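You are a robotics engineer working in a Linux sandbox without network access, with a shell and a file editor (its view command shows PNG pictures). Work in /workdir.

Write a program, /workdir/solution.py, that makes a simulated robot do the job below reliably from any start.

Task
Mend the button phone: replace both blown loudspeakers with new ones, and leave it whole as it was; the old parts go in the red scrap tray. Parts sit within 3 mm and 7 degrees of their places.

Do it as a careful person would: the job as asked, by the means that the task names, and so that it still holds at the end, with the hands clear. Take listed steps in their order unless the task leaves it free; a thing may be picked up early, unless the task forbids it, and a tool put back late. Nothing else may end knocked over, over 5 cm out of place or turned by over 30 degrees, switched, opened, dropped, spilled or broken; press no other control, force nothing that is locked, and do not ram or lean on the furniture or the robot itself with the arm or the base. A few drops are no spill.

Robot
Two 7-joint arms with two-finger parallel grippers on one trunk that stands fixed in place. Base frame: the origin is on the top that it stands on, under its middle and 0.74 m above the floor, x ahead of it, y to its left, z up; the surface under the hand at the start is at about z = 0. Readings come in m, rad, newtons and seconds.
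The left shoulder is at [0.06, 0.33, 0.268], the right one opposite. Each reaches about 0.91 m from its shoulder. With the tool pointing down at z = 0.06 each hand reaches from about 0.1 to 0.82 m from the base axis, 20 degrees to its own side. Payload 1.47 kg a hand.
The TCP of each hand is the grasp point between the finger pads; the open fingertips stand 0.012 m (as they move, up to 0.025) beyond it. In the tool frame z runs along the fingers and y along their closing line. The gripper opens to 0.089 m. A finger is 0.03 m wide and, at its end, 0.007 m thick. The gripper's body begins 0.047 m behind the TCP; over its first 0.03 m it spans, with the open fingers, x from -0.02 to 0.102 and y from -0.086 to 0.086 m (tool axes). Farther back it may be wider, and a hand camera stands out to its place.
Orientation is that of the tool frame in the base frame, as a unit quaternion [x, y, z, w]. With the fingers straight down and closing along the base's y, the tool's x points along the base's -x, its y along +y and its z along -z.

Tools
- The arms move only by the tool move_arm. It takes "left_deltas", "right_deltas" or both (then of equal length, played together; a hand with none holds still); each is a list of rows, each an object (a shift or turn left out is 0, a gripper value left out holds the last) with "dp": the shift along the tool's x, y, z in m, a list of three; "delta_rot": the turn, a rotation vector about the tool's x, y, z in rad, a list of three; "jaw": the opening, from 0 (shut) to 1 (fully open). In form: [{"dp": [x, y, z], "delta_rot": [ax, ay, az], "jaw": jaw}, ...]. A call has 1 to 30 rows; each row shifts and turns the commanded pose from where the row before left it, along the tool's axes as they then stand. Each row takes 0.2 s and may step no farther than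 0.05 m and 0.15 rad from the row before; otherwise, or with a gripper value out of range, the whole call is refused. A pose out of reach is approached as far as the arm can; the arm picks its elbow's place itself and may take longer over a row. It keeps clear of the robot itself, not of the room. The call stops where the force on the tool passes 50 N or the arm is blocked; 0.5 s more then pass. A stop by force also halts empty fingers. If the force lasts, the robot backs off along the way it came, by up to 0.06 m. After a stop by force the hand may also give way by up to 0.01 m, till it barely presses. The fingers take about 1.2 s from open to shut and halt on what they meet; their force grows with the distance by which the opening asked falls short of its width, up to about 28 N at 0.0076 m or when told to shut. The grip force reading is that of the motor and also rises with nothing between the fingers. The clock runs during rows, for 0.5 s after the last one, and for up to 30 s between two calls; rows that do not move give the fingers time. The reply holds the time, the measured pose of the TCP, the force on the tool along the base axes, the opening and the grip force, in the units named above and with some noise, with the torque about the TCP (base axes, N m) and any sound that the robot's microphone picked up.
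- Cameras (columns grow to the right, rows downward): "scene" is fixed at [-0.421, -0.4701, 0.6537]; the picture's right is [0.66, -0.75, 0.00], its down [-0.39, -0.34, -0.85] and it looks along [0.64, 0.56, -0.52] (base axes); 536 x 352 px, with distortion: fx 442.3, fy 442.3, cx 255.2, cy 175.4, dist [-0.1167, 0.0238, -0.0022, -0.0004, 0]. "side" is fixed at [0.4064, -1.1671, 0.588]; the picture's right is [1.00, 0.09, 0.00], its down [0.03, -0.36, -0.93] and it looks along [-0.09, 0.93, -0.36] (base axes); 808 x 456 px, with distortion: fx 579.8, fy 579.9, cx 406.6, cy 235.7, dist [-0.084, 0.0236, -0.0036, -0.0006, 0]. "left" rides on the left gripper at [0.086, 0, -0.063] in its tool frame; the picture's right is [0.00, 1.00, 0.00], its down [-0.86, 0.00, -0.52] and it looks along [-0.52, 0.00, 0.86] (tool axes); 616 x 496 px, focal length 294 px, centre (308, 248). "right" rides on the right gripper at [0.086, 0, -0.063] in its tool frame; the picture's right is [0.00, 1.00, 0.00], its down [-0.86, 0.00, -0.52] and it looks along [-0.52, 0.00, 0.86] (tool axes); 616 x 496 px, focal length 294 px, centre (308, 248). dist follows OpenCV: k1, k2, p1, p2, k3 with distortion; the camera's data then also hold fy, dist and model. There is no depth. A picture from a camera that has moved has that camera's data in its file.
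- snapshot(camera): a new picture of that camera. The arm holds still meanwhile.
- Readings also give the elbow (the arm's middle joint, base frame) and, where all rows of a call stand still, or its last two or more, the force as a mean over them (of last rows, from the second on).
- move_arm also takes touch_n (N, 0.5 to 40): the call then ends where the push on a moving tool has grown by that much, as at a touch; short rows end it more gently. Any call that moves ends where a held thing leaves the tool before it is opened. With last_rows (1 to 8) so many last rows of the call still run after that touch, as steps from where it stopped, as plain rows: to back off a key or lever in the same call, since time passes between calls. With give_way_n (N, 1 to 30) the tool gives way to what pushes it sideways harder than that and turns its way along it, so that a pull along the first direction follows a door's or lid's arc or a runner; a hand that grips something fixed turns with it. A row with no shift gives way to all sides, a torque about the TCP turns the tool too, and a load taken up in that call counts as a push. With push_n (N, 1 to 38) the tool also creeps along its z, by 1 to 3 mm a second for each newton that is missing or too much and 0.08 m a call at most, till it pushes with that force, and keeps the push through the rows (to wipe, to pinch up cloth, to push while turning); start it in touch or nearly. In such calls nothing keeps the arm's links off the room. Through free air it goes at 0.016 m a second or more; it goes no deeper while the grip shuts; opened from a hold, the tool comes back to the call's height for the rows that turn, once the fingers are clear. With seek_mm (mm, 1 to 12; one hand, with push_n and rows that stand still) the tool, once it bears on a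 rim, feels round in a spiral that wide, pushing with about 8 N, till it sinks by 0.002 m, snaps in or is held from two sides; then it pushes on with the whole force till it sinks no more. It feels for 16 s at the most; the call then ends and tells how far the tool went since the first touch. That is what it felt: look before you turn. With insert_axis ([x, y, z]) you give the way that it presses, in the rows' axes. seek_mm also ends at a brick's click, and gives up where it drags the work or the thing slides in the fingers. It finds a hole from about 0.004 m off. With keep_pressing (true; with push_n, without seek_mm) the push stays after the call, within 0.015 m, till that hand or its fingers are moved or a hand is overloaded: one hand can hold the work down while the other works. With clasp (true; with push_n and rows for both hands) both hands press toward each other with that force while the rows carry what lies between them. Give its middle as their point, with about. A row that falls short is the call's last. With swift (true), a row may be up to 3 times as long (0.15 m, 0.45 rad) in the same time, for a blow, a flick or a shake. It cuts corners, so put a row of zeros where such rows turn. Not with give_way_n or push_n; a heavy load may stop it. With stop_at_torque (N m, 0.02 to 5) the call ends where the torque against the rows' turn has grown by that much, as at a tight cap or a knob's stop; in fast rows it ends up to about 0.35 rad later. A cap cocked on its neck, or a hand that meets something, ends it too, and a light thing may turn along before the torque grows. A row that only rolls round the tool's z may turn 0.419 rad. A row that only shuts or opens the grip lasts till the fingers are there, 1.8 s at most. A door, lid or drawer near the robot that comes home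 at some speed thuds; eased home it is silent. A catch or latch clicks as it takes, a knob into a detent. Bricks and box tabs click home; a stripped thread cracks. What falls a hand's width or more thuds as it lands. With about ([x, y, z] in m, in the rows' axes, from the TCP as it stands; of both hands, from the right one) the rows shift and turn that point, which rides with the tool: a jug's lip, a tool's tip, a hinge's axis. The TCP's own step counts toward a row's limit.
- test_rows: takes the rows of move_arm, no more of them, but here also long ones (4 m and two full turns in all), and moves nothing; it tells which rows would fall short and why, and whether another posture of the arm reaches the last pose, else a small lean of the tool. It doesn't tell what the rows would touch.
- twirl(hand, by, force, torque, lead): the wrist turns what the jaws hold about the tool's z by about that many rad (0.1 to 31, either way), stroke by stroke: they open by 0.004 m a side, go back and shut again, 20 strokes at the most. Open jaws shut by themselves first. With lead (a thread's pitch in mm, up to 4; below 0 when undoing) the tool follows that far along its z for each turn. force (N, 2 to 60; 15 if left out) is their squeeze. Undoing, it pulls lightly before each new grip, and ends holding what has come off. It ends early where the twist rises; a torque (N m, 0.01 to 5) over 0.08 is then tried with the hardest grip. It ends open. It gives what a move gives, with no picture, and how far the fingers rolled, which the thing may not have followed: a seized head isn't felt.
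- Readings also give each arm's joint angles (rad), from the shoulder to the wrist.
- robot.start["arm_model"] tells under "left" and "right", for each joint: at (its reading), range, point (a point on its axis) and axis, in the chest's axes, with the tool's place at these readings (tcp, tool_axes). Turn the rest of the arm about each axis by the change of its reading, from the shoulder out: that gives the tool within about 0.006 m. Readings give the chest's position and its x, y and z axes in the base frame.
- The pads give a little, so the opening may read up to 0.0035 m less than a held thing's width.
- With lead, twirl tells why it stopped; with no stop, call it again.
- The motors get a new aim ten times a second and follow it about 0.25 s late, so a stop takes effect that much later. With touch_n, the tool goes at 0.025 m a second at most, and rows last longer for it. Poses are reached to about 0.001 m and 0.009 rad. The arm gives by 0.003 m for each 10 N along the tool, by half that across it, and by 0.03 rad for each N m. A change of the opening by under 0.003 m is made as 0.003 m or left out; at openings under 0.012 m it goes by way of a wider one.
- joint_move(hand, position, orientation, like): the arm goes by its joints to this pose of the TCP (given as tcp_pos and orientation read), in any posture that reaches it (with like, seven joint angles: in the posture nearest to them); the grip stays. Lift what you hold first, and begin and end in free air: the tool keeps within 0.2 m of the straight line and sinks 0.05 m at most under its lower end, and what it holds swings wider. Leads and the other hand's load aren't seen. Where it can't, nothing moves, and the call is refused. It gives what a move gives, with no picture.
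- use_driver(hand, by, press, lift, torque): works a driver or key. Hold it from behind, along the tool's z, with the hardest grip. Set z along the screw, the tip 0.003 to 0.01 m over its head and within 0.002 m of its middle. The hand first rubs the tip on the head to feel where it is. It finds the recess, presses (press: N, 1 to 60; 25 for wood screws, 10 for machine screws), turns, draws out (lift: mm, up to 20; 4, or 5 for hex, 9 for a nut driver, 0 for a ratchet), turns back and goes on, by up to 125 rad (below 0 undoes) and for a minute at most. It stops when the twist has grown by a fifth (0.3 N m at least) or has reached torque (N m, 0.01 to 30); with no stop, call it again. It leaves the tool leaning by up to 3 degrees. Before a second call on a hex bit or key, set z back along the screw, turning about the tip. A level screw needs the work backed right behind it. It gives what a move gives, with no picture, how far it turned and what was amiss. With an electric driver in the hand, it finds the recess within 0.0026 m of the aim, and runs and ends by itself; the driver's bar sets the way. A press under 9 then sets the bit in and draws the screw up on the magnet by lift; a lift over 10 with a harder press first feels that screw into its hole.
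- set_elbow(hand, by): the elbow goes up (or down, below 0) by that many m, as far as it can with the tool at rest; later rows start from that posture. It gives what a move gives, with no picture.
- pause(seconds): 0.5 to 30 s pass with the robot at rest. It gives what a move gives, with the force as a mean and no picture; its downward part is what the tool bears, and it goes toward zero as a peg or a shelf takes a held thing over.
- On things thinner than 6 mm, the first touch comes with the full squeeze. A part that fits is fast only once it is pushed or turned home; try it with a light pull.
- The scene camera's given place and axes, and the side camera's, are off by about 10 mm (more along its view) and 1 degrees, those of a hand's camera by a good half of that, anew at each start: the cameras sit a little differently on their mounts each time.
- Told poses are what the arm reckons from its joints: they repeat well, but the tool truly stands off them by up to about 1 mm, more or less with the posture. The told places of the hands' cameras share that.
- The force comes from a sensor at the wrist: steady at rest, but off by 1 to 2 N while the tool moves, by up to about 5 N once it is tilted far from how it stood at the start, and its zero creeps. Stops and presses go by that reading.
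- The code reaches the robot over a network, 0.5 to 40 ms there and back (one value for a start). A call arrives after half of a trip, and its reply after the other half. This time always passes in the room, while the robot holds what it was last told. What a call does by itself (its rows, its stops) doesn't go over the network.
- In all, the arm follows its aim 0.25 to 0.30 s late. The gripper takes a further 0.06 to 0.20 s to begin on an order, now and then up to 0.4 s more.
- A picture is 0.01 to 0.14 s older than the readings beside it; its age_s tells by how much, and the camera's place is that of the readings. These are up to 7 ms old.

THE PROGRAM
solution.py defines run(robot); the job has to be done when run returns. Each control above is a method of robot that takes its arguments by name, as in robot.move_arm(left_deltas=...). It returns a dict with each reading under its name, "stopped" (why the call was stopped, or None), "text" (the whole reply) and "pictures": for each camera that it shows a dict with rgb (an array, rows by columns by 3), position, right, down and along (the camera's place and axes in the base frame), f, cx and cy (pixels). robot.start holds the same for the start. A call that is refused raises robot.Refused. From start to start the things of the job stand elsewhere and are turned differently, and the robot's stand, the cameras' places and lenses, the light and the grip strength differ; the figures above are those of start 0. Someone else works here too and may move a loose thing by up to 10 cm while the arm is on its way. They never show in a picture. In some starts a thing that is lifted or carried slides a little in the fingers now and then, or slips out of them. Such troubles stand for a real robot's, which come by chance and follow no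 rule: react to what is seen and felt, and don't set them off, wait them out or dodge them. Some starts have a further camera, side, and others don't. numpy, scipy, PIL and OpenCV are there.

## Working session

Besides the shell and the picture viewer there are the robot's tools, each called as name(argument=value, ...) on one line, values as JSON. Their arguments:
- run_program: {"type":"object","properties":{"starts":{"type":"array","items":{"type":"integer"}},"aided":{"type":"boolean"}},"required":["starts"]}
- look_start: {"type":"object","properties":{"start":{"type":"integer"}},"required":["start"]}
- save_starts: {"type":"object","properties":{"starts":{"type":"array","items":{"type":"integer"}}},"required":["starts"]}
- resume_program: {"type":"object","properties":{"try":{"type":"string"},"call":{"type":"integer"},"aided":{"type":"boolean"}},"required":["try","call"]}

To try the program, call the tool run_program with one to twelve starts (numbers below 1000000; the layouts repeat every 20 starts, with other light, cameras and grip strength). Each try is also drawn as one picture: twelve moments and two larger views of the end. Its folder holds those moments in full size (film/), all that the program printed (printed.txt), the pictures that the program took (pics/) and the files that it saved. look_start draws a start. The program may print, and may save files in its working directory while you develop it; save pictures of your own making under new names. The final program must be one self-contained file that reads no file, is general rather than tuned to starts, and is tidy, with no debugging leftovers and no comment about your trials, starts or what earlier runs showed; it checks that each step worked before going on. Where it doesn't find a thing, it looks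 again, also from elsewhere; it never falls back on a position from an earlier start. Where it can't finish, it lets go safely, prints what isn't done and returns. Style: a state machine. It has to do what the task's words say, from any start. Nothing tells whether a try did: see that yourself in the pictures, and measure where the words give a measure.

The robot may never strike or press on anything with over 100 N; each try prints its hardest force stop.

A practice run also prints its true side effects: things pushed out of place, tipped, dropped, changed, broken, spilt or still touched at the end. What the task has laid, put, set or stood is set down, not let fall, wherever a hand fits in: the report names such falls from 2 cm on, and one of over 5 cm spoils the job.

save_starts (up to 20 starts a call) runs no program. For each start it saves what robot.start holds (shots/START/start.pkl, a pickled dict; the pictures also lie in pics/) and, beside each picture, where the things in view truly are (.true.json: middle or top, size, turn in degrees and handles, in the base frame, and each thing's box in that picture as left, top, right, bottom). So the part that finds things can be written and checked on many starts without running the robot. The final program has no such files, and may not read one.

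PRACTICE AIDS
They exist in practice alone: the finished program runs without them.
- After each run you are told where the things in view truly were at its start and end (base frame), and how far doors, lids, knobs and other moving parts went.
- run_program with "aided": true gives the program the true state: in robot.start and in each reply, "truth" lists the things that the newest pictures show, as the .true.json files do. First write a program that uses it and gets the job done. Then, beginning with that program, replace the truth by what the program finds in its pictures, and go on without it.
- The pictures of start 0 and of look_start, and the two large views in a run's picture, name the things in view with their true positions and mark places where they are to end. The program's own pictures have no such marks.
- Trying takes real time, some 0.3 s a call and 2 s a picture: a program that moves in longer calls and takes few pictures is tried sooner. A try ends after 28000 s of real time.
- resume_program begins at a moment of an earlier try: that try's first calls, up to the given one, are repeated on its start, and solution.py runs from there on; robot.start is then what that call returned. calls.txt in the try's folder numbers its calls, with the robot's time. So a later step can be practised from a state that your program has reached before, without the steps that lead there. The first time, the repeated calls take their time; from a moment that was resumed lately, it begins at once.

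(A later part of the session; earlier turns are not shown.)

```bash
cd /workdir && cat src/d_models.py src/c_fit.py
```

```text
# ---------------------------------------------------------------- what the things look like

GREEN, GREY, RED, BLACK = (82, 105, 55), (160, 155, 148), (190, 55, 45), (50, 48, 44)
CREAM, PRINT, DIM = (215, 200, 175), (175, 162, 140), (90, 100, 105)


@dataclass
class Mark:
    """A patch of one colour; with a ground colour, its outline is an edge to be fitted."""
    outline: np.ndarray     # closed and anticlockwise
    colour: tuple
    ground: tuple = None


def disc(x, radius, colour, ground=None, z=0.0):
    return Mark(circle(radius, z) + (x, 0, 0), colour, ground)


def box(x, y, length, width, colour, ground=None, z=0.0):
    corners = [np.array([x + i * length / 2, y + j * width / 2, z])
               for i, j in ((1, 1), (-1, 1), (-1, -1), (1, -1), (1, 1))]
    sides = [np.linspace(a, b, int(np.linalg.norm(b - a) / 0.001), endpoint=False)
             for a, b in zip(corners, corners[1:])]
    return Mark(np.vstack(sides + corners[:1]), colour, ground)


def yaws(step, end=360):
    return [flat(0, 0, 0, yaw) for yaw in np.radians(np.arange(0, end, step))]


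class Model:
    """A kind of thing, and how to find it in a view."""
    least_likeness = 0.4

    def __init__(self, size, grain, attitudes):
        self.length, self.width, self.height = self.size = size
        self.round = self.length == self.width
        self.grain, self.attitudes = grain, attitudes

    def middle(self, pose):
        return apply(pose, (0, 0, -self.height / 2))

    def top_view(self, view, centre, axes, half):
        return view.rectified(centre, axes, half)

    def search(self, view, centre, span, attitudes):
        """Rough poses within span of centre, the most alike first."""
        margin = (np.array([self.length, self.width]) / 2 / self.grain).astype(int) + 8
        sight, found = UP if self.round else view.sight(centre), []
        for attitude in (attitude for attitude in attitudes if attitude[:3, 2] @ sight > 0.3):
            axes = (attitude[:3, :2].T - np.outer(attitude[2, :2], sight / sight[2])) * self.grain
            half = margin + int(span / np.linalg.norm(axes, axis=1).min())
            likeness = self.likeness(self.top_view(view, centre, axes, half))
            peaks = likeness >= np.maximum(cv2.dilate(likeness, np.ones((9, 9))),
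                                           self.least_likeness)
            for cell in np.argwhere(peaks):
                shift = (cell - np.array(likeness.shape) // 2)[::-1] @ axes
                if np.linalg.norm(shift) <= span:
                    found.append((likeness[tuple(cell)], shifted(attitude, centre + shift)))
        return found

    def find(self, view, near, span, heights=None, attitudes=None):
        """The poses at which the view shows such a thing within span of near, the surest first."""
        found = [pair for z in heights or [near[2, 3]]
                 for pair in self.search(view, np.append(near[:2, 3], z), span,
                                         attitudes or self.attitudes)]
        rough = distinct([pose for _, pose in sorted(found, key=lambda pair: -pair[0])], 0.008)
        return list(distinct(self.confirm(view, list(islice(rough, 25))), self.width / 2))

    def find_leaning(self, view, near):
        """The same for a thing that stands on a long edge and leans on something."""
        for roll in (0.6, -0.6, 1.0, -1.0):
            top = self.width / 2 * np.sin(abs(roll)) + self.height * np.cos(roll)
            attitudes = [attitude @ frame(turn=(roll, 0, 0)) for attitude in self.attitudes]
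            found = self.find(view, near, 0.09, [top], attitudes)
            if found:
                return found
        return []


class Marked(Model):
    """A thing that is known by the marks on its top, given in the order of painting."""

    def __init__(self, size, grain, attitudes, sureness, marks):
        super().__init__(size, grain, attitudes)
        self.sureness = sureness
        edged = [mark for mark in marks if mark.ground]
        self.starts = np.vstack([mark.outline[:-1] for mark in edged])
        self.ends = np.vstack([mark.outline[1:] for mark in edged])
        self.points = (self.starts + self.ends) / 2
        counts = [len(mark.outline) - 1 for mark in edged]
        self.inside = np.repeat([mark.colour for mark in edged], counts, axis=0)
        self.outside = np.repeat([mark.ground for mark in edged], counts, axis=0)

        half = (marks[0].outline[:, :2].max(axis=0) / grain).astype(int)
        canvas = np.full((*(8 * half[::-1] + 4), 3), marks[0].colour, np.float32)
        for mark in marks:
            corners = 4 * (mark.outline[:, :2] / grain + half) + 1.5
            cv2.fillPoly(canvas, [np.round(16 * corners).astype(np.int32)], mark.colour, shift=4)
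        canvas = cv2.resize(canvas, tuple(2 * half + 1), interpolation=cv2.INTER_AREA)
        self.pattern = cv2.GaussianBlur(canvas, (0, 0), 0.8)

    def likeness(self, photo):
        return cv2.matchTemplate(cv2.GaussianBlur(photo, (0, 0), 0.6), self.pattern,
                                 cv2.TM_CCOEFF_NORMED)

    def confirm(self, view, guesses, play=LOOSE, shown=1.0):
        """The fitted poses of those guesses that the view bears out, the surest first."""
        rated = sorted((self.rated_fit(view, guess, play) for guess in guesses),
                       key=lambda pair: -pair[0])
        return [pose for share, pose in rated if share >= shown * self.sureness]

    def rated_fit(self, view, guess, play):
        pose = fit(self, guess, view, play, (8, 4, 2, 2))
        return agreement(self, pose, view), pose


class Labelled(Marked):
    """A thing whose outline fits either way up, so that its last mark, in red, has to show."""

    def __init__(self, size, grain, attitudes, sureness, marks):
        super().__init__(size, grain, attitudes, sureness, marks)
        self.label = (marks[-1].outline + marks[-1].outline.mean(axis=0)) / 2

    def rated_fit(self, view, guess, play):
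        share, pose = super().rated_fit(view, guess, play)
        return share * (view.shows(is_red, apply(pose, self.label)).mean() > 0.3), pose


class Ringed(Marked):
    """A small disc with a dark ring around a light middle."""

    def rated_fit(self, view, guess, play):
        pose = fit(self, guess, view, play, (3, 2, 2))
        sight = view.sight(pose[:3, 3])
        # A disc looks the same at two tilts; the smaller one is taken.
        twin = pose @ frame(turn=np.pi * sight @ pose[:3, :3]) @ HALF_TURN
        pose = fit(self, min(pose, twin, key=tilt_of), view, play, (2,))
        ring, middle = (view.brightness(pose, share * self.width) for share in (0.3, 0.07))
        plain_to_see = sight @ pose[:3, 2] > 0.3 and ring < 0.6 * middle
        return plain_to_see * agreement(self, pose, view), pose


class Plain(Model):
    """A thing that is known by its colour and size."""
    least_likeness = 0.45

    def __init__(self, size, grain, attitudes, has_colour):
        super().__init__(size, grain, attitudes)
        self.has_colour = has_colour

    def likeness(self, photo):
        """How much more of the colour there is inside the outline than around it."""
        own = self.has_colour(*channels(photo)).astype(np.float32)
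        seen = np.maximum(own, photo.max(axis=2) > 45)
        inner = (np.array([self.length, self.width]) / 2 / self.grain).astype(int) * 2 + 1
        own_in, seen_in, own_all, seen_all = (
            cv2.boxFilter(mask, -1, tuple(size), normalize=False)
            for size in (inner, inner + 10) for mask in (own, seen))
        inside = own_in / np.maximum(seen_in, 0.5 * inner.prod())
        return inside - (own_all - own_in + 1) / (seen_all - seen_in + 1)

    def confirm(self, view, guesses):
        return guesses


class PlainDisc(Plain):
    """A small plain disc, which is told from a shadow by its sharp outline."""

    def confirm(self, view, guesses):
        return [self.sharpened(view, pose) for pose in guesses
                if self.outlined(view, pose) and not view.by_the_fingers(pose[:3, 3])]

    def outlined(self, view, pose):
        rays = circle(self.width / 2)[:, None] * np.arange(0.3, 1.75, 0.05)[:, None]
        shades = view.shades(apply(pose, rays))
        steps = np.linalg.norm(shades[:, 4:] - shades[:, :-4], axis=2).max(axis=1)
        return (steps > 0.4).mean() > 0.75

    def sharpened(self, view, pose):
        """The pose near this one at which the outline is sharpest."""
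        shifts, waist = rectangle((-0.008, 0.008), (-0.008, 0.008), 0.001), circle(self.width / 2)
        inner, outer = (view.shades(self.middle(pose) + shifts[:, None] + share * waist)
                        for share in (0.85, 1.25))
        steps = np.minimum(np.linalg.norm(outer - inner, axis=2), 0.7)
        return shifted(pose, shifts[steps.mean(axis=1).argmax()])


class Walled(Plain):
    """A plain thing with high walls, which hide ground that is not under it."""

    def top_view(self, view, centre, axes, half):
        top, foot = (view.rectified(centre - z * UP, axes, half) for z in (0, self.height))
        return np.where(self.has_colour(*channels(top))[..., None], foot, top)


class Shiny:
    """A metal can on its edge or its face.  It is pale where it does not mirror the bench."""
    GRAIN, LEVEL = 0.001, 0.015     # of the plane on which pale patches are compared

    def __init__(self, radius, height):
        self.radius, self.height = radius, height
        wall = np.vstack([circle(radius, -depth)[1:]
                          for depth in np.arange(self.GRAIN / 2, height, self.GRAIN)])
        back = np.vstack([circle(ring, -height)[1:]
                          for ring in np.arange(self.GRAIN / 2, radius, self.GRAIN)])
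        self.points = np.vstack([wall, back])
        self.normals = np.vstack([wall * (1, 1, 0) / radius, 0 * back - UP])
        on_edge = frame((height / 2, 0, radius), (0, np.pi / 2, 0))
        self.attitudes = [UPSIDE_DOWN] + [yaw @ on_edge for yaw in yaws(10, 180)]

    def find(self, view, near, span):
        """The poses at which the view shows such a can on the bench within span of near."""
        centre, half = np.append(near[:2, 3], self.LEVEL), np.full(2, int(span / self.GRAIN))
        photo = view.rectified(centre, np.eye(3)[:2] * self.GRAIN, half)
        patches = ndimage.label(is_metal(*channels(photo)))[0].T
        areas, found = np.bincount(patches.ravel()), []
        for label in np.flatnonzero((areas > 90) & (areas < 500)):
            patch = patches == label
            middle = np.argwhere(patch).mean(axis=0)
            spot = centre + np.append(middle - half, 0) * self.GRAIN
            overlap, pose = max((self.match(attitude, view, spot, patch, middle)
                                 for attitude in self.attitudes), key=lambda pair: pair[0])
            if overlap > 0.68 and amid_bench(view, pose):
                found += self.with_face(view, pose)
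        return found

    def match(self, attitude, view, spot, patch, middle):
        """How well a can in this attitude explains a pale patch at a spot, and its pose then."""
        sight = view.sight(spot)
        points, normals = apply(attitude, self.points), self.normals @ attitude[:3, :3].T
        facing = normals @ sight
        pale = (facing > 0) & (2 * facing * normals[:, 2] > sight[2] - 0.1)
        areas, points = facing[pale] / sight[2], points[pale]
        seen_at = points + np.outer(self.LEVEL - points[:, 2], sight / sight[2])
        seen_middle = np.average(seen_at, axis=0, weights=areas)
        cells = middle + (seen_at - seen_middle)[:, :2] / self.GRAIN
        common = areas @ ndimage.map_coordinates(patch, cells.T, order=0)
        return common / (areas.sum() + patch.sum() - common), shifted(attitude, spot - seen_middle)

    def with_face(self, view, pose):
        """The pose with the dark face where the view has it; none if that face is on top."""
        turned = pose @ frame((0, 0, -self.height)) @ UPSIDE_DOWN
        far, near = sorted((pose, turned), key=lambda end: end[:3, 2] @ view.sight(pose[:3, 3]))
        ring = view.brightness(near, 0.6 * self.radius)
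        if pose[2, 2] < -0.5:
            return [pose] if ring > 0.75 * view.brightness(near, 0.002) else []
        return [near if ring < 0.4 * view.brightness(levelled(near), 0.03) else far]


def amid_bench(view, pose):
    """Whether the view shows bench around a loudspeaker."""
    return view.shows(is_bench, pose[:3, 3] + circle(0.024)).mean() > 0.5


SEAT = 0.049    # of a loudspeaker, from the middle of the phone
LEANING = [yaw @ frame(turn=(tilt, 0, 0)) for tilt in (0.65, 1.0) for yaw in yaws(30, 180)]

BACK_COVER = Marked((0.142, 0.058, 0.015), 0.002, yaws(6), 0.7, [
    box(0, 0, 0.138, 0.054, GREEN),
    *(disc(x, 0.01385, BLACK, GREEN, z=0.00015) for x in (-SEAT, SEAT)),
    *(box(x, 0, 0.0029, 0.0399, BLACK, GREEN) for x in np.linspace(-0.027, 0.001, 5)),
    box(0.024, 0, 0.01435, 0.0264, RED, GREEN, z=0.0002),
    disc(0.024, 0.0037, BLACK, RED, z=0.0003)])
INNER_COVER = Marked((0.134, 0.051, 0.0135), 0.002, yaws(6), 0.7, [
    box(0, 0, 0.130, 0.048, GREY),
    *(disc(x, 0.0108, BLACK, GREY) for x in (-SEAT, SEAT)),
    *(box(SEAT, y, 0.0258, 0.0078, RED, GREY) for y in (-0.019, 0.019))])
BATTERY = Labelled((0.065, 0.043, 0.011), 0.002, yaws(10), 0.55, [
    box(0, 0, 0.07, 0.048, DIM),
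    box(0, 0, 0.06405, 0.04277, CREAM, DIM),
    box(-0.005, 0.005, 0.042, 0.014, PRINT),
    box(0.02655, 0, 0.00855, 0.0405, RED, CREAM, z=0.00015)])
BATTERY_BACK = Marked(BATTERY.size, 0.002, yaws(10, 180), 0.9, [
    box(0, 0, 0.075, 0.053, DIM), box(0, 0, 0.06405, 0.04277, CREAM, DIM)])
NEW_SPEAKER = Ringed((0.022, 0.022, 0.010), 0.0013, [np.eye(4), *LEANING], 0.92, [
    disc(0, 0.011, GREY), disc(0, 0.00934, BLACK, GREY), disc(0, 0.0039, GREY, BLACK)])
TUMBLED_SPEAKER = Shiny(0.011, 0.010)
BLOWN_SPEAKER = PlainDisc((0.022, 0.022, 0.010), 0.0015, [np.eye(4)], is_brown)
TRAY = Walled((0.13, 0.10, 0.025), 0.003, yaws(7.5, 180), is_red)
# ---------------------------------------------------------------- fitting edges

PIXEL_NOISE = 0.4
# How far a pose may be off its guess: along, then about its own axes.
LEVEL = (0.01, 0.01, 0.0003, 0.001, 0.001, 0.2)
LOOSE = (0.01, 0.01, 0.01, 0.3, 0.3, 0.2)
GRIPPED = (0.004, 0.001, 0.002, 0.005, 0.1, 0.01)
MOUNT_PLAY = (0.006, 0.006, 0.006, 0.01, 0.01, 0.01)


def match_edges(model, pose, view, reach):
    """Seeks each edge point of the model within reach pixels across its edge.

    Returns the pixels found, the edge's normals, and which points were found.
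    """
    pixels = view.project(apply(pose, model.points))
    along = view.project(apply(pose, model.ends)) - view.project(apply(pose, model.starts))
    normals = np.column_stack([-along[:, 1], along[:, 0]])
    normals /= np.maximum(np.linalg.norm(normals, axis=1, keepdims=True), 1e-9)
    offsets = np.arange(-reach - 2, reach + 2.1, 0.5)
    profile = view.colours(pixels[:, None] + offsets[:, None] * normals[:, None])
    step, level, offsets = profile[:, 4:] - profile[:, :-4], profile[:, 2:-2], offsets[2:-2]
    wanted, middle = model.outside - model.inside, (model.outside + model.inside) / 2
    contrast = np.linalg.norm(wanted, axis=1, keepdims=True)
    rise = np.einsum("pkc,pc->pk", step, wanted / contrast)
    gain = np.linalg.norm(level, axis=2) / np.linalg.norm(middle, axis=1, keepdims=True)
    likely = ((rise > 0.75 * np.linalg.norm(step, axis=2)) & (rise > 0.2 * gain * contrast)
              & (gain > 0.12) & (rise == ndimage.maximum_filter1d(rise, 5, axis=1)))
    likely[:, :2] = likely[:, -2:] = False
    merit = np.where(likely, rise * np.exp(-0.5 * (offsets / reach) ** 2), 0)
    rows, peak = np.arange(len(pixels)), np.clip(merit.argmax(axis=1), 2, len(offsets) - 3)
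    before, top, after = (rise[rows, peak + k] for k in (-2, 0, 2))
    fine = 0.5 * (after - before) / np.maximum(2 * top - before - after, 1e-6)
    found = pixels + (offsets[peak] + np.clip(fine, -0.5, 0.5))[:, None] * normals
    return found, normals, merit.max(axis=1) > 0


def edge_errors(model, pose, view, match):
    found, normals, valid = match
    pixels = view.project(apply(pose, model.points[valid]))
    errors = ((pixels - found[valid]) * normals[valid]).sum(axis=1)
    if model.round:     # blur widens all light patches, which would falsify so small a size
        lighter = np.sign((model.outside - model.inside)[valid].sum(axis=1))
        errors -= lighter * (np.tanh(errors) @ lighter) / (len(errors) + 5)
    return errors


def agreement(model, pose, view):
    """The share of the model's edges that the view shows where this pose has them."""
    errors = edge_errors(model, pose, view, match_edges(model, pose, view, 2))
    return (abs(errors) < 0.9).sum() / len(model.points)


def best_change(errors, play, scale):
    """The small poses, within their play, that make the pixel errors least, outliers aside."""
    def changes(scaled):
        return [frame(six[:3], six[3:]) for six in (scaled * play).reshape(-1, 6)]

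    def residuals(scaled):
        error = np.concatenate(errors(*changes(scaled)))
        softened = np.sign(error) * scale * np.sqrt(np.log1p((error / scale) ** 2))
        return np.concatenate([softened / PIXEL_NOISE, scaled])

    return changes(optimize.least_squares(residuals, np.zeros(len(play)), method="lm").x)


def fit(model, guess, view, play, reaches):
    """The pose near the guess at which the model's edges fit the view best."""
    pose = guess
    for reach in reaches:
        match = match_edges(model, pose, view, reach)
        pose = guess @ best_change(lambda change: [edge_errors(model, guess @ change, view, match)],
                                   play, reach / 3)[0]
    return pose


def fit_mount(model, guess, views, poses):
    """Corrects the views' shared mount so that they all show the model at one pose; returns it."""
    pairs = [(view, match_edges(model, pose, view, 2)) for view, pose in zip(views, poses)]
    mount = views[0].mount

    def errors(change, mount_change):
        mount[:] = CAMERA_MOUNT @ mount_change
        return [edge_errors(model, guess @ change, *pair) for pair in pairs]

    change, mount_change = best_change(errors, LEVEL + MOUNT_PLAY, 10)
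    mount[:] = CAMERA_MOUNT @ mount_change
    return guess @ change
```

```bash
cd /workdir && cat src/e_arm.py src/f_bench.py
```

```text
# ---------------------------------------------------------------- arms

SHOULDER = (0.06, 0.33)
FULL_OPENING = 0.089
WRIST_RANGE = np.radians(150)   # of its roll, to either side
HIGH = 0.36                     # height of the TCP at which the hand is above all things
CRAMPED = 0.22                  # closer than this to the shoulder, the elbow has to swing out


def fingertip(opening):
    """How far the fingertips stand beyond the TCP."""
    return np.interp(opening, [0, 0.022, 0.03, 0.04, 0.05, 0.06, 0.075, 0.089],
                     [0.0248, 0.0255, 0.0252, 0.0245, 0.0232, 0.0213, 0.0177, 0.0127])


def overlook(x, y, height):
    """The pose at which the camera, on the robot's side of the hand, looks straight down."""
    tool = hand_pose((0, 0, 0), np.pi, (0, CAMERA_PITCH, 0))
    return shifted(tool, (x, y, height) - (tool @ CAMERA_MOUNT)[:3, 3])


class Arm:
    """One arm with its gripper and camera, moved to absolute poses."""

    def __init__(self, robot, side):
        self.robot, self.side = robot, side
        self.sign = 1 if side == "left" else -1
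        self.shoulder = np.array([SHOULDER[0], self.sign * SHOULDER[1]])
        self.handy = hand_pose((0.3, self.sign * 0.08, HIGH), -self.sign * np.pi / 2)
        self.reading = robot.start
        self.mount, self.calibrated = CAMERA_MOUNT.copy(), False
        self.start_afresh()

    def start_afresh(self):
        """Takes the measured pose as the commanded one, from which the rows count."""
        self.aim = self.pose
        self.doubt = 1.0        # variance of the aim, relative to that of one reading
        self.heading = self.azimuth(self.aim) + self.sign * self.read("joint angles")[6]

    def read(self, name):
        return self.reading[f"{self.side}_{name}"]

    @property
    def pose(self):
        turn = Rotation.from_quat(self.read("orientation")).as_rotvec()
        return frame(self.read("tcp_pos"), turn)

    @property
    def opening(self):
        return self.read("grip_width")

    @property
    def elbow_out(self):
        """Whether the elbow stands well to the side of the line from the shoulder to the hand."""
        along = flat(*self.shoulder, 0, self.azimuth(self.aim))
        return abs(apply(inverse(along), self.read("elbow"))[1]) > 0.08

    def stretch(self, pose):
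        return np.linalg.norm(pose[:2, 3] - self.shoulder)

    def azimuth(self, pose):
        x, y = pose[:2, 3] - self.shoulder
        return np.arctan2(y, x)

    def twist(self, pose):
        """About how far the wrist has to roll from its middle for this pose."""
        return wrap(heading_and_lean(pose)[0] - self.azimuth(pose))

    def path(self, targets, step, turn_step=0.14):
        """Poses at short steps through the targets, and the wound-up heading at their end."""
        poses, last = [self.aim], self.aim
        heading = self.heading + wrap(heading_and_lean(last)[0] - self.heading)
        for target in targets:
            lean, new_lean = heading_and_lean(last)[1], heading_and_lean(target)[1]
            roll = wrap(heading_and_lean(target)[0] - heading)
            shift = target[:3, 3] - last[:3, 3]
            if abs(roll) > 0.3 or np.linalg.norm(shift[:2]) > 0.05:
                roll = self.azimuth(target) + self.twist(target) - heading
            angle = abs(roll) + np.linalg.norm(new_lean - lean)
            count = max(1, int(np.ceil(max(np.linalg.norm(shift) / step, angle / turn_step))))
            for part in np.arange(1, count + 1) / count:
                poses.append(hand_pose(last[:3, 3] + part * shift, heading + part * roll,
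                                       lean + part * (new_lean - lean)))
            last, heading = target, heading + roll
        return poses, heading

    @staticmethod
    def rows(poses):
        steps = [inverse(a) @ b for a, b in zip(poses, poses[1:])]
        return [{"dp": s[:3, 3].tolist(), "delta_rot": turn_of(s).tolist()} for s in steps]

    def reaches(self, *targets):
        """Whether the arm can go through these poses; nothing moves."""
        for step, turn_step in ((0.1, 0.4), (0.2, 0.8), (0.4, 1.5)):
            rows = self.rows(self.path(targets, step, turn_step)[0])
            if len(rows) <= 30:
                try:
                    reply = self.robot.test_rows(**{f"{self.side}_deltas": rows})
                except self.robot.Refused:
                    break
                return "fall short" not in reply["text"]
        return False

    def send(self, rows, **options):
        self.reading = self.robot.move_arm(**{f"{self.side}_deltas": rows}, **options)
        return self.reading["stopped"]

    def follow(self, targets, step, opening=None, rest=0, **options):
        """Goes straight from target to target; returns why the move was cut short, or None."""
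        poses, heading = self.path(targets, step)
        rows = self.rows(poses + poses[-1:] * rest)
        if opening is not None:
            rows[0]["jaw"] = opening / FULL_OPENING
        stopped = None
        while rows and not stopped:
            stopped, rows = self.send(rows[:30], **options), rows[30:]
        if not stopped:
            self.doubt += 0.05 + (gap(self.aim, targets[-1])[0] / 0.1) ** 2
            self.aim, self.heading = targets[-1], heading
        return stopped

    def move(self, *targets, step=0.04, opening=None, rest=0):
        """Goes through free air, and makes sure of the arrival."""
        stopped = self.follow(targets, step, opening, rest)
        if stopped:
            self.start_afresh()
            raise Trouble(stopped)
        self.check_arrival()
        self.doubt /= self.doubt + 1
        error = inverse(self.aim) @ self.pose
        self.aim = self.aim @ frame(self.doubt * error[:3, 3], self.doubt * turn_of(error))

    def check_arrival(self):
        distance, angle = gap(self.pose, self.aim)
        if distance > 0.004 or angle > 0.03:
            self.start_afresh()
            raise OutOfReach(f"the {self.side} hand did not arrive")

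    def shift_elbow(self, by):
        self.reading = self.robot.set_elbow(hand=self.side, by=by)
        self.doubt += 1

    def lower_elbow(self):
        """Lets the elbow swing out if the hand is to sink close to the shoulder."""
        if self.stretch(self.aim) < CRAMPED and not self.elbow_out:
            self.shift_elbow(-0.04)

    def raise_elbow(self):
        """Raises an elbow that has swung out, as far as there is room; returns whether it is up."""
        if self.elbow_out:
            self.shift_elbow(0.4)
        return not self.elbow_out

    def unbend(self):
        """Edges away from the shoulder till the elbow is up; only then can the reach be judged."""
        while not self.raise_elbow() and self.stretch(self.aim) < CRAMPED:
            self.move(shifted(self.aim, 0.03 * toward(self.azimuth(self.aim))))

    def travel(self, *targets, step=0.04, **options):
        """A longer move, during which the elbow is raised as soon as there is room for it."""
        poses = self.path(targets, step)[0][1:]
        while not self.raise_elbow() and len(poses) > 2:
            self.move(*poses[:2])
            poses = poses[2:]
        self.move(*poses, **options)

    def rise(self, height):
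        """Goes up to this height; where the arm gets stuck, it edges toward its handiest spot."""
        for _ in range(8):
            if self.aim[2, 3] > height - 0.005:
                return
            try:
                self.travel(at_height(self.aim, height))
            except OutOfReach:
                if self.aim[2, 3] < 0.07:
                    raise
                way = (self.handy - self.aim)[:3, 3] * (1, 1, 0) / apart(self.handy, self.aim)
                back_down = UP if self.aim[2, 3] > 0.15 else 0
                self.move(shifted(self.aim, 0.03 * (way - back_down)))
        raise OutOfReach(f"the {self.side} hand cannot rise")

    def feel(self, target, force=3.0, step=0.001):
        """Goes slowly and without turning toward the target; returns whether something was met."""
        way = target[:3, 3] - self.aim[:3, 3]
        if self.follow([shifted(self.aim, way)], step, touch_n=force):
            done = (self.pose - self.aim)[:3, 3] @ way / (way @ way)
            self.aim = shifted(self.aim, done * way)
            self.doubt += 1
            return True
        self.check_arrival()
        return False

    def swing(self, target, shoulder=None):
        """Goes by the joints, high above the bench, into the posture with the elbow up.

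        The first joint points at the target, unless another angle is given for it.
        """
        self.rise(HIGH)
        bearing = -self.sign * self.azimuth(target)
        shoulder = bearing if shoulder is None else shoulder
        posture = [shoulder, -0.3, bearing - shoulder, 2.1, 0, 1.3, self.sign * self.twist(target)]
        self.reading = self.robot.joint_move(
            hand=self.side, position=target[:3, 3].tolist(), like=posture,
            orientation=Rotation.from_matrix(target[:3, :3]).as_quat().tolist())
        self.start_afresh()
        if self.reading["stopped"]:
            raise Trouble(f"the {self.side} arm was stopped ({self.reading['stopped']})")

    def set_opening(self, opening):
        self.send([{"jaw": opening / FULL_OPENING}])

    def heard(self, sound):
        return any(line.startswith("heard") and sound in line
                   for line in self.reading["text"].splitlines())

    def look(self):
        picture = self.robot.snapshot(camera=self.side)["pictures"][self.side]
        return View(picture, self.pose[:3, 3], self.mount)

    def looks_past_fingers(self):
        """Two views, of which one shows what the fingers hide in the other."""
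        for opening in sorted((FULL_OPENING, 0.015), key=lambda width: abs(width - self.opening)):
            if abs(opening - self.opening) > 0.01:
                self.set_opening(opening)
            yield self.look()
# ---------------------------------------------------------------- the bench

COLUMNS = (((0, 0), 0.05), (SHOULDER, 0.07), ((SHOULDER[0], -SHOULDER[1]), 0.07))   # of the robot
JIG = (0.25, 0.09)
JIG_PIECES = ((0.2, 0.09), (0.25, 0.03))    # its body, and the tabs by which it is bolted down
TALL = 0.28     # nothing on the bench is taller than this
APRON = 0.21    # wood farther than this from the mat might be the floor, which looks alike
HEM = 0.016     # the mat is flush with the wood, so that its edge is no obstacle


def patch_sizes(cells):
    """For each of these cells, how many others hang together with it."""
    patches = ndimage.label(cells, np.ones((3, 3)))[0]
    return np.bincount(patches.ravel())[patches] * cells


# The gripper's body, its camera and the wrist, in the tool frame.
HAND = np.vstack([rectangle((-0.03, 0.04), (-0.086, 0.086), 0.03) - 0.05 * UP,
                  rectangle((0.04, 0.11), (-0.05, 0.05), 0.03) - 0.05 * UP,
                  *(rectangle((-0.03, 0.04), (-0.05, 0.05), 0.04) - z * UP for z in (0.12, 0.2)),
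                  *(rectangle((-0.08, 0.08), (-0.1, 0.1), 0.05) - z * UP for z in (0.3, 0.38))])


class Bench:
    """A map of where the bench is bare, and of how far the nearest tall thing is."""
    CELL, CORNER, SHAPE = 0.004, np.array([-0.1, -0.7]), (220, 350)

    def __init__(self, views, phone):
        spots = np.dstack(np.indices(self.SHAPE)) * self.CELL + self.CORNER
        self.points = np.dstack([spots, np.zeros(self.SHAPE)])
        bare, mat, wood, seam, pale = (
            np.any([view.shows(test, self.points) for view in views], axis=0)
            for test in (is_bare, is_mat, is_wood, is_seam, is_pale))
        jig = within(phone, JIG, self.points)
        off_mat = self.distance_to(self.hull(mat))
        bare &= (patch_sizes(seam) < 10) & ~(wood & (off_mat < 0)) & (off_mat < APRON)
        self.bare = (bare | (abs(off_mat) < HEM)) & ~jig
        tall = ndimage.binary_opening(pale & ~mat & ~wood & ~jig, np.ones((9, 9)))
        tall = ndimage.binary_closing(tall, np.ones((15, 15)))
        for spot, radius in COLUMNS:
            tall |= np.linalg.norm(spots - spot, axis=2) < radius
        self.room = self.distance_to(tall)

    def hull(self, cells):
        """The convex hull of the largest patch of these cells."""
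        sizes = patch_sizes(cells)
        corners = cv2.convexHull(np.argwhere(sizes == sizes.max())[:, ::-1].astype(np.int32))
        return cv2.fillConvexPoly(np.zeros(self.SHAPE, np.uint8), corners, 1) > 0

    def distance_to(self, cells):
        """How far each cell is from these; below 0 within their outline."""
        outside, inside = map(ndimage.distance_transform_edt, (~cells, cells))
        return self.CELL * (outside - inside)

    def room_at(self, points):
        cells = (points[:, :2] - self.CORNER) / self.CELL
        return ndimage.map_coordinates(self.room, cells.T, order=1, mode="nearest")

    def room_for_hand(self, pose):
        points = apply(pose, HAND)
        return self.room_at(points[points[:, 2] < TALL]).min(initial=1)

    def room_for_forearm(self, shoulder, wrist):
        points = np.linspace(shoulder, wrist[:2, 3], 20)
        return self.room_at(points[np.linalg.norm(points - shoulder, axis=1) > 0.2]).min(initial=1)

    def bare_places(self, model, handle, yaw, taken):
        """The points at which a part, and the fingers beside its handle, have bare bench."""
        middle = flat(*self.points[self.SHAPE[0] // 2, self.SHAPE[1] // 2], yaw)
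        footprint = within(middle, model.size, self.points, 0.025 if model.round else 0.012)
        footprint |= within(middle @ frame((handle, 0, 0)), (0, model.width), self.points, 0.025)
        blocked = (~self.bare | taken).astype(np.float32)
        return self.points[cv2.filter2D(blocked, -1, footprint.astype(np.float32)) < 0.5]
```

```bash
cd /workdir && cat src/a_geom.py src/b_view.py; cat dev_hooks.py; cat tmp/h5.py; cat tmp/f1.py
```

```text
"""Mend the button phone: open it, swap both loudspeakers, close it again.

The hand cameras find every thing by fitting a model of its top face.  A state
machine (class Job) takes one part after the other to its next place, and looks
and feels after each step whether that has worked.

Lengths are in m, angles in rad, poses are 4 x 4 matrices in the base frame.
A part's frame lies in the middle of its top face, with z up and x toward the
end that is marked in red.
"""
from contextlib import suppress
from dataclasses import dataclass, field, replace
from functools import partial
from itertools import chain, islice, product

import cv2
import numpy as np
from scipy import ndimage, optimize
from scipy.spatial.transform import Rotation

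UP = np.array([0.0, 0.0, 1.0])


class Trouble(Exception):
    """A step did not work as it should."""


class OutOfReach(Trouble):
    """The arm fell short of a pose without meeting anything."""


# ---------------------------------------------------------------- geometry

def frame(position=(0, 0, 0), turn=(0, 0, 0)):
    """The pose with this position and rotation vector."""
    pose = np.eye(4)
    pose[:3, :3] = Rotation.from_rotvec(turn).as_matrix()
    pose[:3, 3] = position
    return pose


UPSIDE_DOWN, HALF_TURN = frame(turn=(np.pi, 0, 0)), frame(turn=(0, 0, np.pi))


def flat(x, y, z, yaw):
    """The pose of a thing that lies level."""
    return frame((x, y, z), (0, 0, yaw))


def inverse(pose):
    back = np.eye(4)
    back[:3, :3] = pose[:3, :3].T
    back[:3, 3] = -pose[:3, :3].T @ pose[:3, 3]
    return back


def apply(pose, points):
    return np.asarray(points) @ pose[:3, :3].T + pose[:3, 3]


def shifted(pose, shift):
    """The pose moved along the base axes."""
    return frame(shift) @ pose


def at_height(pose, z):
    return shifted(pose, (0, 0, z - pose[2, 3]))


def levelled(pose):
    return flat(*pose[:3, 3], yaw_of(pose))


def turn_of(pose):
    return Rotation.from_matrix(pose[:3, :3]).as_rotvec()


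def yaw_of(pose):
    return np.arctan2(pose[1, 0], pose[0, 0])


def tilt_of(part):
    """How far a part is from facing up."""
    return np.arccos(np.clip(part[2, 2], -1, 1))


def lean_of(tool):
    """How far the tool is from pointing down."""
    return np.pi - tilt_of(tool)


def gap(a, b):
    """Distance and angle between two poses."""
    return np.linalg.norm(a[:3, 3] - b[:3, 3]), np.linalg.norm(turn_of(inverse(a) @ b))


def apart(a, b):
    """Level distance between two poses."""
    return np.linalg.norm(a[:2, 3] - b[:2, 3])


def within(pose, size, points, margin=0.0):
    """Whether the points lie over or under a rectangle of this size about the pose."""
    local = apply(inverse(levelled(pose)), points)[..., :2]
    return (abs(local) < np.array(size[:2]) / 2 + margin).all(axis=-1)


def distinct(poses, distance):
    """Yields the poses, but not those that lie close to an earlier one."""
    kept = []
    for pose in poses:
        if all(apart(pose, other) > distance for other in kept):
            kept.append(pose)
            yield pose


def circle(radius, z=0.0):
    """Points a millimetre apart on a level circle about the origin; the last is the first."""
    angle = np.linspace(0, 2 * np.pi, int(2 * np.pi * radius / 0.001))
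    return np.column_stack([radius * np.cos(angle), radius * np.sin(angle), z + 0 * angle])


def rectangle(x_range, y_range, step):
    """Points that fill a level rectangle about the origin."""
    xs, ys = (np.linspace(low, high, int((high - low) / step) + 2)
              for low, high in (x_range, y_range))
    return np.array([(x, y, 0) for x in xs for y in ys])


def first(items):
    return next(iter(items), None)


def toward(bearing):
    return np.array([np.cos(bearing), np.sin(bearing), 0])


def wrap(angle):
    return (angle + np.pi) % (2 * np.pi) - np.pi


def hand_pose(position, heading, lean=(0, 0, 0)):
    """The tool pointing down, its camera standing out toward heading."""
    return flat(*position, heading) @ UPSIDE_DOWN @ frame(turn=lean)


def heading_and_lean(pose):
    """The inverse of hand_pose."""
    axis = np.cross(-UP, pose[:3, 2])
    swing = axis / max(np.linalg.norm(axis), 1e-12) * lean_of(pose)
    upright = frame(turn=-swing) @ pose
    return yaw_of(upright), upright[:3, :3].T @ swing
# ---------------------------------------------------------------- pictures

CAMERA_PITCH = 0.5439
CAMERA_MOUNT = frame((0.086, 0, -0.063), (0, -CAMERA_PITCH, 0)) @ frame(turn=(0, 0, np.pi / 2))


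def is_mat(r, g, b):
    return (b > 1.2 * r) & (b > g) & (b > 50)


def is_wood(r, g, b):
    return (r > 1.5 * b) & (r > 1.1 * g) & (r < 1.6 * g) & (r > 60)


def is_bench(r, g, b):
    return is_mat(r, g, b) | is_wood(r, g, b)


def is_edge(r, g, b):
    return ndimage.morphological_gradient(np.log([r, g, b]), (1, 3, 3)).max(axis=0) > 0.16


def is_bare(r, g, b):
    return ndimage.binary_erosion(is_bench(r, g, b) & ~is_edge(r, g, b))


def bare_patches(r, g, b):
    """Numbers the bare areas; the spares board gets a number of its own."""
    return ndimage.label(is_bare(r, g, b))[0]


def is_seam(r, g, b):
    """An edge with the bench's colours on both sides, as the spares board has it."""
    things = ndimage.binary_opening(~is_bench(r, g, b), np.ones((5, 5)))
    return is_edge(r, g, b) & ~ndimage.binary_dilation(things, iterations=6)


def is_pale(r, g, b):
    return ~is_bench(r, g, b) & (np.minimum(r, b) > 0.65 * np.maximum(r, g)) & (g > 80)


def is_metal(r, g, b):
    return (b < 1.15 * r) & (b > 0.65 * np.maximum(r, g)) & (g > 60)


def is_red(r, g, b):
    return (r > 1.9 * g) & (g < 1.6 * b) & (r > 35)


def is_brown(r, g, b):
    """Brown, and darker than the wood around it."""
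    brown = (r > 1.15 * g) & (g > 1.1 * b) & (r < 2.2 * g)
    return brown & (g < 80) & (g < 0.7 * ndimage.grey_closing(np.where(brown, g, 255), (21, 21)))


def channels(photo):
    return ndimage.gaussian_filter(photo, (0.8, 0.8, 0)).transpose(2, 0, 1) + 1


class View:
    """A picture of a hand camera, with the pose of the tool that carries it."""

    def __init__(self, picture, tcp, mount):
        self.rgb = np.asarray(picture["rgb"], np.float32)
        self.optics = np.array([[picture["f"], 0, picture["cx"] - 0.5],
                                [0, picture["f"], picture["cy"] - 0.5], [0, 0, 1]])
        axes = np.column_stack([picture[name] for name in ("right", "down", "along")])
        self.tool = frame(tcp, Rotation.from_matrix(axes @ CAMERA_MOUNT[:3, :3].T).as_rotvec())
        self.mount, self.masks = mount, {}

    @property
    def camera(self):
        return self.tool @ self.mount

    def project(self, points):
        rays = apply(inverse(self.camera), points) @ self.optics.T
        return rays[..., :2] / np.maximum(rays[..., 2:], 1e-3)

    def colours(self, pixels):
        """The colours at a two-dimensional array of pixels; black beyond the picture."""
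        return cv2.remap(self.rgb, pixels.astype(np.float32), None, cv2.INTER_LINEAR)

    def shades(self, points):
        """The colours at a two-dimensional array of points in space, on a logarithmic scale."""
        return np.log(self.colours(self.project(points)) + 10)

    def rectified(self, centre, axes, half):
        """A plane as a picture, half steps to either side of its centre along its two axes."""
        back = inverse(self.camera)
        plane = np.column_stack([back[:3, :3] @ axes.T, apply(back, centre - half @ axes)])
        return cv2.warpPerspective(self.rgb, self.optics @ plane, tuple(2 * half + 1),
                                   flags=cv2.INTER_LINEAR | cv2.WARP_INVERSE_MAP)

    def brightness(self, pose, radius):
        """The middling brightness along a circle about the pose."""
        points = apply(pose, circle(radius))
        return np.median(self.colours(self.project(points[None])).max(axis=2))

    def sight(self, point):
        """The direction from a point to the camera."""
        way = self.camera[:3, 3] - point
        return way / np.linalg.norm(way)

    def by_the_fingers(self, point):
        """Whether a point lies in those corners of the picture that the open fingers fill."""
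        right, down, along = apply(inverse(self.camera), point)
        return down > 0.12 * along and abs(right) > 0.17 * along

    def along_sight(self, pose, z):
        """The pose moved along the line of sight to this height."""
        sight = self.sight(pose[:3, 3])
        return shifted(pose, sight * (z - pose[2, 3]) / sight[2])

    def settled(self, pose, heights):
        """Distance is what a picture tells worst: puts a level pose at a known height near it."""
        z = min(heights, key=lambda z: abs(z - pose[2, 3]))
        close = abs(z - pose[2, 3]) < 0.004 and tilt_of(pose) < 0.1
        return self.along_sight(pose, z) if close else pose

    def shows(self, test, points):
        """Whether these points in space pass a test of the colours; False beyond the picture."""
        pixels = np.moveaxis(self.project(points)[..., ::-1], -1, 0)
        if test not in self.masks:
            self.masks[test] = test(*channels(self.rgb))
        return ndimage.map_coordinates(self.masks[test], pixels, order=0)

# ---- development only
import pickle as _pk, time as _time
np.set_printoptions(suppress=True,linewidth=200,precision=1)
_n=[0]; _J=[None]; _T=[None]
_print=print
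def print(*a):
    with open('log.txt','a') as f: _print(*a,file=f)
def _sh(p): return np.r_[p[:3,3]*1e3,np.degrees(turn_of(flat(0,0,0,-yaw_of(p))@p)[:2]),np.degrees(yaw_of(p))]
def _look(self):
    r=self.robot.snapshot(camera=self.side); picture=r["pictures"][self.side]
    _n[0]+=1; J=_J[0]
    ok,buf=cv2.imencode('.png',np.asarray(picture['rgb'])[:,:,::-1])
    d={'pic':{k:v for k,v in picture.items() if k!='rgb'},'png':buf,'pose':self.pose,'mount':self.mount.copy(),'opening':self.opening,'side':self.side,'truth':r.get('truth'),
       'in_hand':J.in_hand,'part':J.steps[0].part.name if J.steps else None,'ppose':J.steps[0].part.pose if J.steps else None,'phone':J.phone}
    _pk.dump(d,open('v%03d.pkl'%_n[0],'wb'))
    tr=[(t['centre'],t['yaw'],t['tilt']) for t in r.get('truth') or [] if J.steps and J.part.name in t['name'] and 'centre' in t]
    print(f'      look v{_n[0]:03d}',tr or '')
    return View(picture,self.pose[:3,3],self.mount)
Arm.look=_look
_send=Arm.send
def _s(self,rows,**o):
    r=_send(self,rows,**o); t=self.reading['text']
    ex=[l[:160] for l in t.split('\n') if l.startswith('heard') or 'reach' in l]
    if r or ex or o: print('      ',self.reading['t'],o or '',(r or '').replace('the force on the tool changed by as much as was asked; the commanded pose now lies on the row\'s line, as far along as the tool got','touch').replace('stopped in ','')[:200],ex or '',self.pose[:3,3]*1e3,self.read('contact_force'),self.opening)
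    return r
Arm.send=_s
_reach=Arm.reaches
def _r(self,*t):
    ok=_reach(self,*t)
    if not ok: print('      no reach',self.side,t[-1][:3,3]*1e3,round(np.degrees(heading_and_lean(t[-1])[0])),round(lean_of(t[-1]),2))
    return ok
Arm.reaches=_r
_mv=Arm.move
def _m(self,*t,**k):
    try: return _mv(self,*t,**k)
    finally: _pos(self,'move')
def _pos(self,what):
    with open('posture.txt','a') as f: _print(f"{self.reading['t']:.1f}",self.side[0],what,np.round(self.pose[:3,3]*1e3).astype(int),'az',round(np.degrees(self.azimuth(self.pose))),'j',np.round(np.degrees(self.read('joint angles'))).astype(int),'elbow',np.round(np.array(self.read('elbow'))*1e3).astype(int),file=f)
Arm.move=_m
_tv=Arm.travel
def _t(self,*t,**k):
    if len(t)>3: print('      detour',[p[:3,3]*1e3 for p in t])
    return _tv(self,*t,**k)
Arm.travel=_t
_re=Arm.shift_elbow
def _t(self,by):
    rb=self.robot; arm=self
    class R:
        def __getattr__(s,n): return getattr(rb,n)
        def set_elbow(s,**kw):
            arm.reading=rb.set_elbow(**kw); _pos(arm,'elbow'); print('      set_elbow',kw['by'],arm.reading['t'],arm.reading['stopped'],_sh(inverse(arm.aim)@arm.pose)); return arm.reading
    self.robot=R()
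    try: return _re(self,by)
    finally: self.robot=rb
Arm.shift_elbow=_t
def _wrap(name,after=None):
    f=getattr(Job,name)
    def g(self,*a,**k):
        _J[0]=self
        if after is None: print(f"{(self.arm or self.arms[0]).reading['t']:.0f}s {name}",self.part.name if self.steps else '',self.arm.side if self.arm else '')
        r=f(self,*a,**k)
        if after: print('   ',name,after(self,r,*a))
        return r
    setattr(Job,name,g)
for _k in 'survey plan locate change_hands grip lay_aside turn_over scrap insert press inspect recover give_up withdraw seek'.split(): _wrap(_k)
_wrap('calibrate',lambda s,r,*a:(_sh(r),_sh(inverse(CAMERA_MOUNT)@s.arm.mount)))
_wrap('recognise',lambda s,r,*a:None if r is None else (_sh(r),'home' if s.part.at_home else '',_sh(inverse(s.part.home)@r) if s.part.at_home else ''))
_wrap('look_at_grip',lambda s,r,*a:_sh(UPSIDE_DOWN@s.in_hand))
_wrap('find_tray',lambda s,r,*a:_sh(s.tray))
_wrap('lies_at_home',lambda s,r,*a:(r,_sh(inverse(s.part.home)@s.part.pose)))
_wrap('set_down',lambda s,r,*a:_sh(a[0]))
_cg=Job.check_grip
def _c(self):
    if self.arm.reading['stopped'] and self.step.goal==HOME: print('       off home',_sh(inverse(self.part.home)@self.arm.pose@self.in_hand))
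    _cg(self)
Job.check_grip=_c
_ns=Job.next_step
def _next(self):
    r=_ns(self); n=[0]
    st={k:v for k,v in self.__dict__.items() if k not in('robot','arms','main','arm','parts','steps','bench','view','survey')}
    st['arms']=[{k:v for k,v in a.__dict__.items() if k not in('robot','reading')} for a in self.arms]
    ix=lambda a:self.arms.index(a)
    st['main'],st['arm']=ix(self.main),ix(self.arm)
    st['parts']=[dict(p.__dict__,kind=[k for k in 'COVER INNER CELL NEW BLOWN'.split() if globals()[k] is p.kind][0]) for p in self.parts]
    st['steps']=[(s.goal,self.parts.index(s.part),ix(s.arm)) for s in self.steps]
    st['bench']={k:v for k,v in self.bench.__dict__.items() if k not in ('views','points')}
    _pk.dump(st,open('state%04d.pkl'%(10*self.arm.reading['t']),'wb'))
    return r
Job.next_step=_next
def _restore(J,f):
    st=_pk.load(open(f,'rb'))
    for a,d in zip(J.arms,st.pop('arms')): a.__dict__.update(d)
    J.main,J.arm=J.arms[st.pop('main')],J.arms[st.pop('arm')]
    J.parts=[Part(**dict(p,kind=globals()[p['kind']])) for p in st.pop('parts')]
    J.steps=[Step(g,J.parts[p],J.arms[a]) for g,p,a in st.pop('steps')]
    J.bench=Bench.__new__(Bench); J.bench.__dict__.update(st.pop('bench'))
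    J.bench.points=np.dstack([np.dstack(np.indices(Bench.SHAPE))*Bench.CELL+Bench.CORNER,np.zeros(Bench.SHAPE)])
    J.__dict__.update(st); J.survey=J.locate
RESUME=None
def run(robot):
    J=Job(robot); t0=_time.time()
    if RESUME: _restore(J,RESUME)
    try: J.run()
    finally:
        L=open('log.txt').read().split('\n')
        _print(f"real {_time.time()-t0:.0f}s; done {sum(l.startswith('done') for l in L)};",[l[:90] for l in L if l.startswith(('trouble','NOT'))][:12])
_wrap('feel_depth',lambda s,r,*a:_sh(UPSIDE_DOWN@s.in_hand))
exec(open('/workdir/tmp/g1.py').read())
import json,time
def pic(f):
    d=json.load(open(f+'.json')); d['rgb']=cv2.imread(f+'.png')[:,:,::-1]
    ax=np.column_stack([d[n] for n in('right','down','along')]); Rm=ax@CAMERA_MOUNT[:3,:3].T
    return View(d,np.array(d['position'])-Rm@CAMERA_MOUNT[:3,3],CAMERA_MOUNT.copy())
def t(name,v,model,near):
    t0=time.time(); r=model.find_leaning(v,flat(*near,0.02,0))
    print(name,f'{time.time()-t0:.1f}s',[(_sh(p),round(agreement(model,p,v),2)) for p in r])
if __name__=='__main__':
  for n in (236,240,251,255,258,262,265,269,272):
    t(n,pic(f'/workdir/runs/048_start1005/pics/{n}_left'),INNER_COVER,(0.31,0.17))
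  for n in (286,289): t(n,pic(f'/workdir/runs/048_start1006/pics/{n}_left'),BATTERY,(0.31,0.21))
  for n in (16,17,18,19,20,21,22): t(n,load(f'/workdir/runs/045_start98/v{n:03d}.pkl'),INNER_COVER,(0.3,0.2))
  for n in (17,18,19,20): t(n,load(f'/workdir/runs/029_start43/v{n:03d}.pkl'),INNER_COVER,(0.07,-0.04))
  for n in (15,16,17): t(n,load(f'/workdir/runs/036_start116/v{n:03d}.pkl'),BATTERY_BACK,load(f'/workdir/runs/036_start116/v015.pkl').d['ppose'][:2,3])

# experiment: turn parts face down on purpose
FLIP=['battery']
_la=Job.lay_aside
def _flip(self):
    if self.part.name in FLIP:
        FLIP.remove(self.part.name); self.part.face_down=True; self.part.troubles+=1
    return _la(self)
Job.lay_aside=_flip
_ns2=Job.next_step
def _stop(self):
    name=self.part.name; r=_ns2(self)
    return None if name=='battery' else r
Job.next_step=_stop
```

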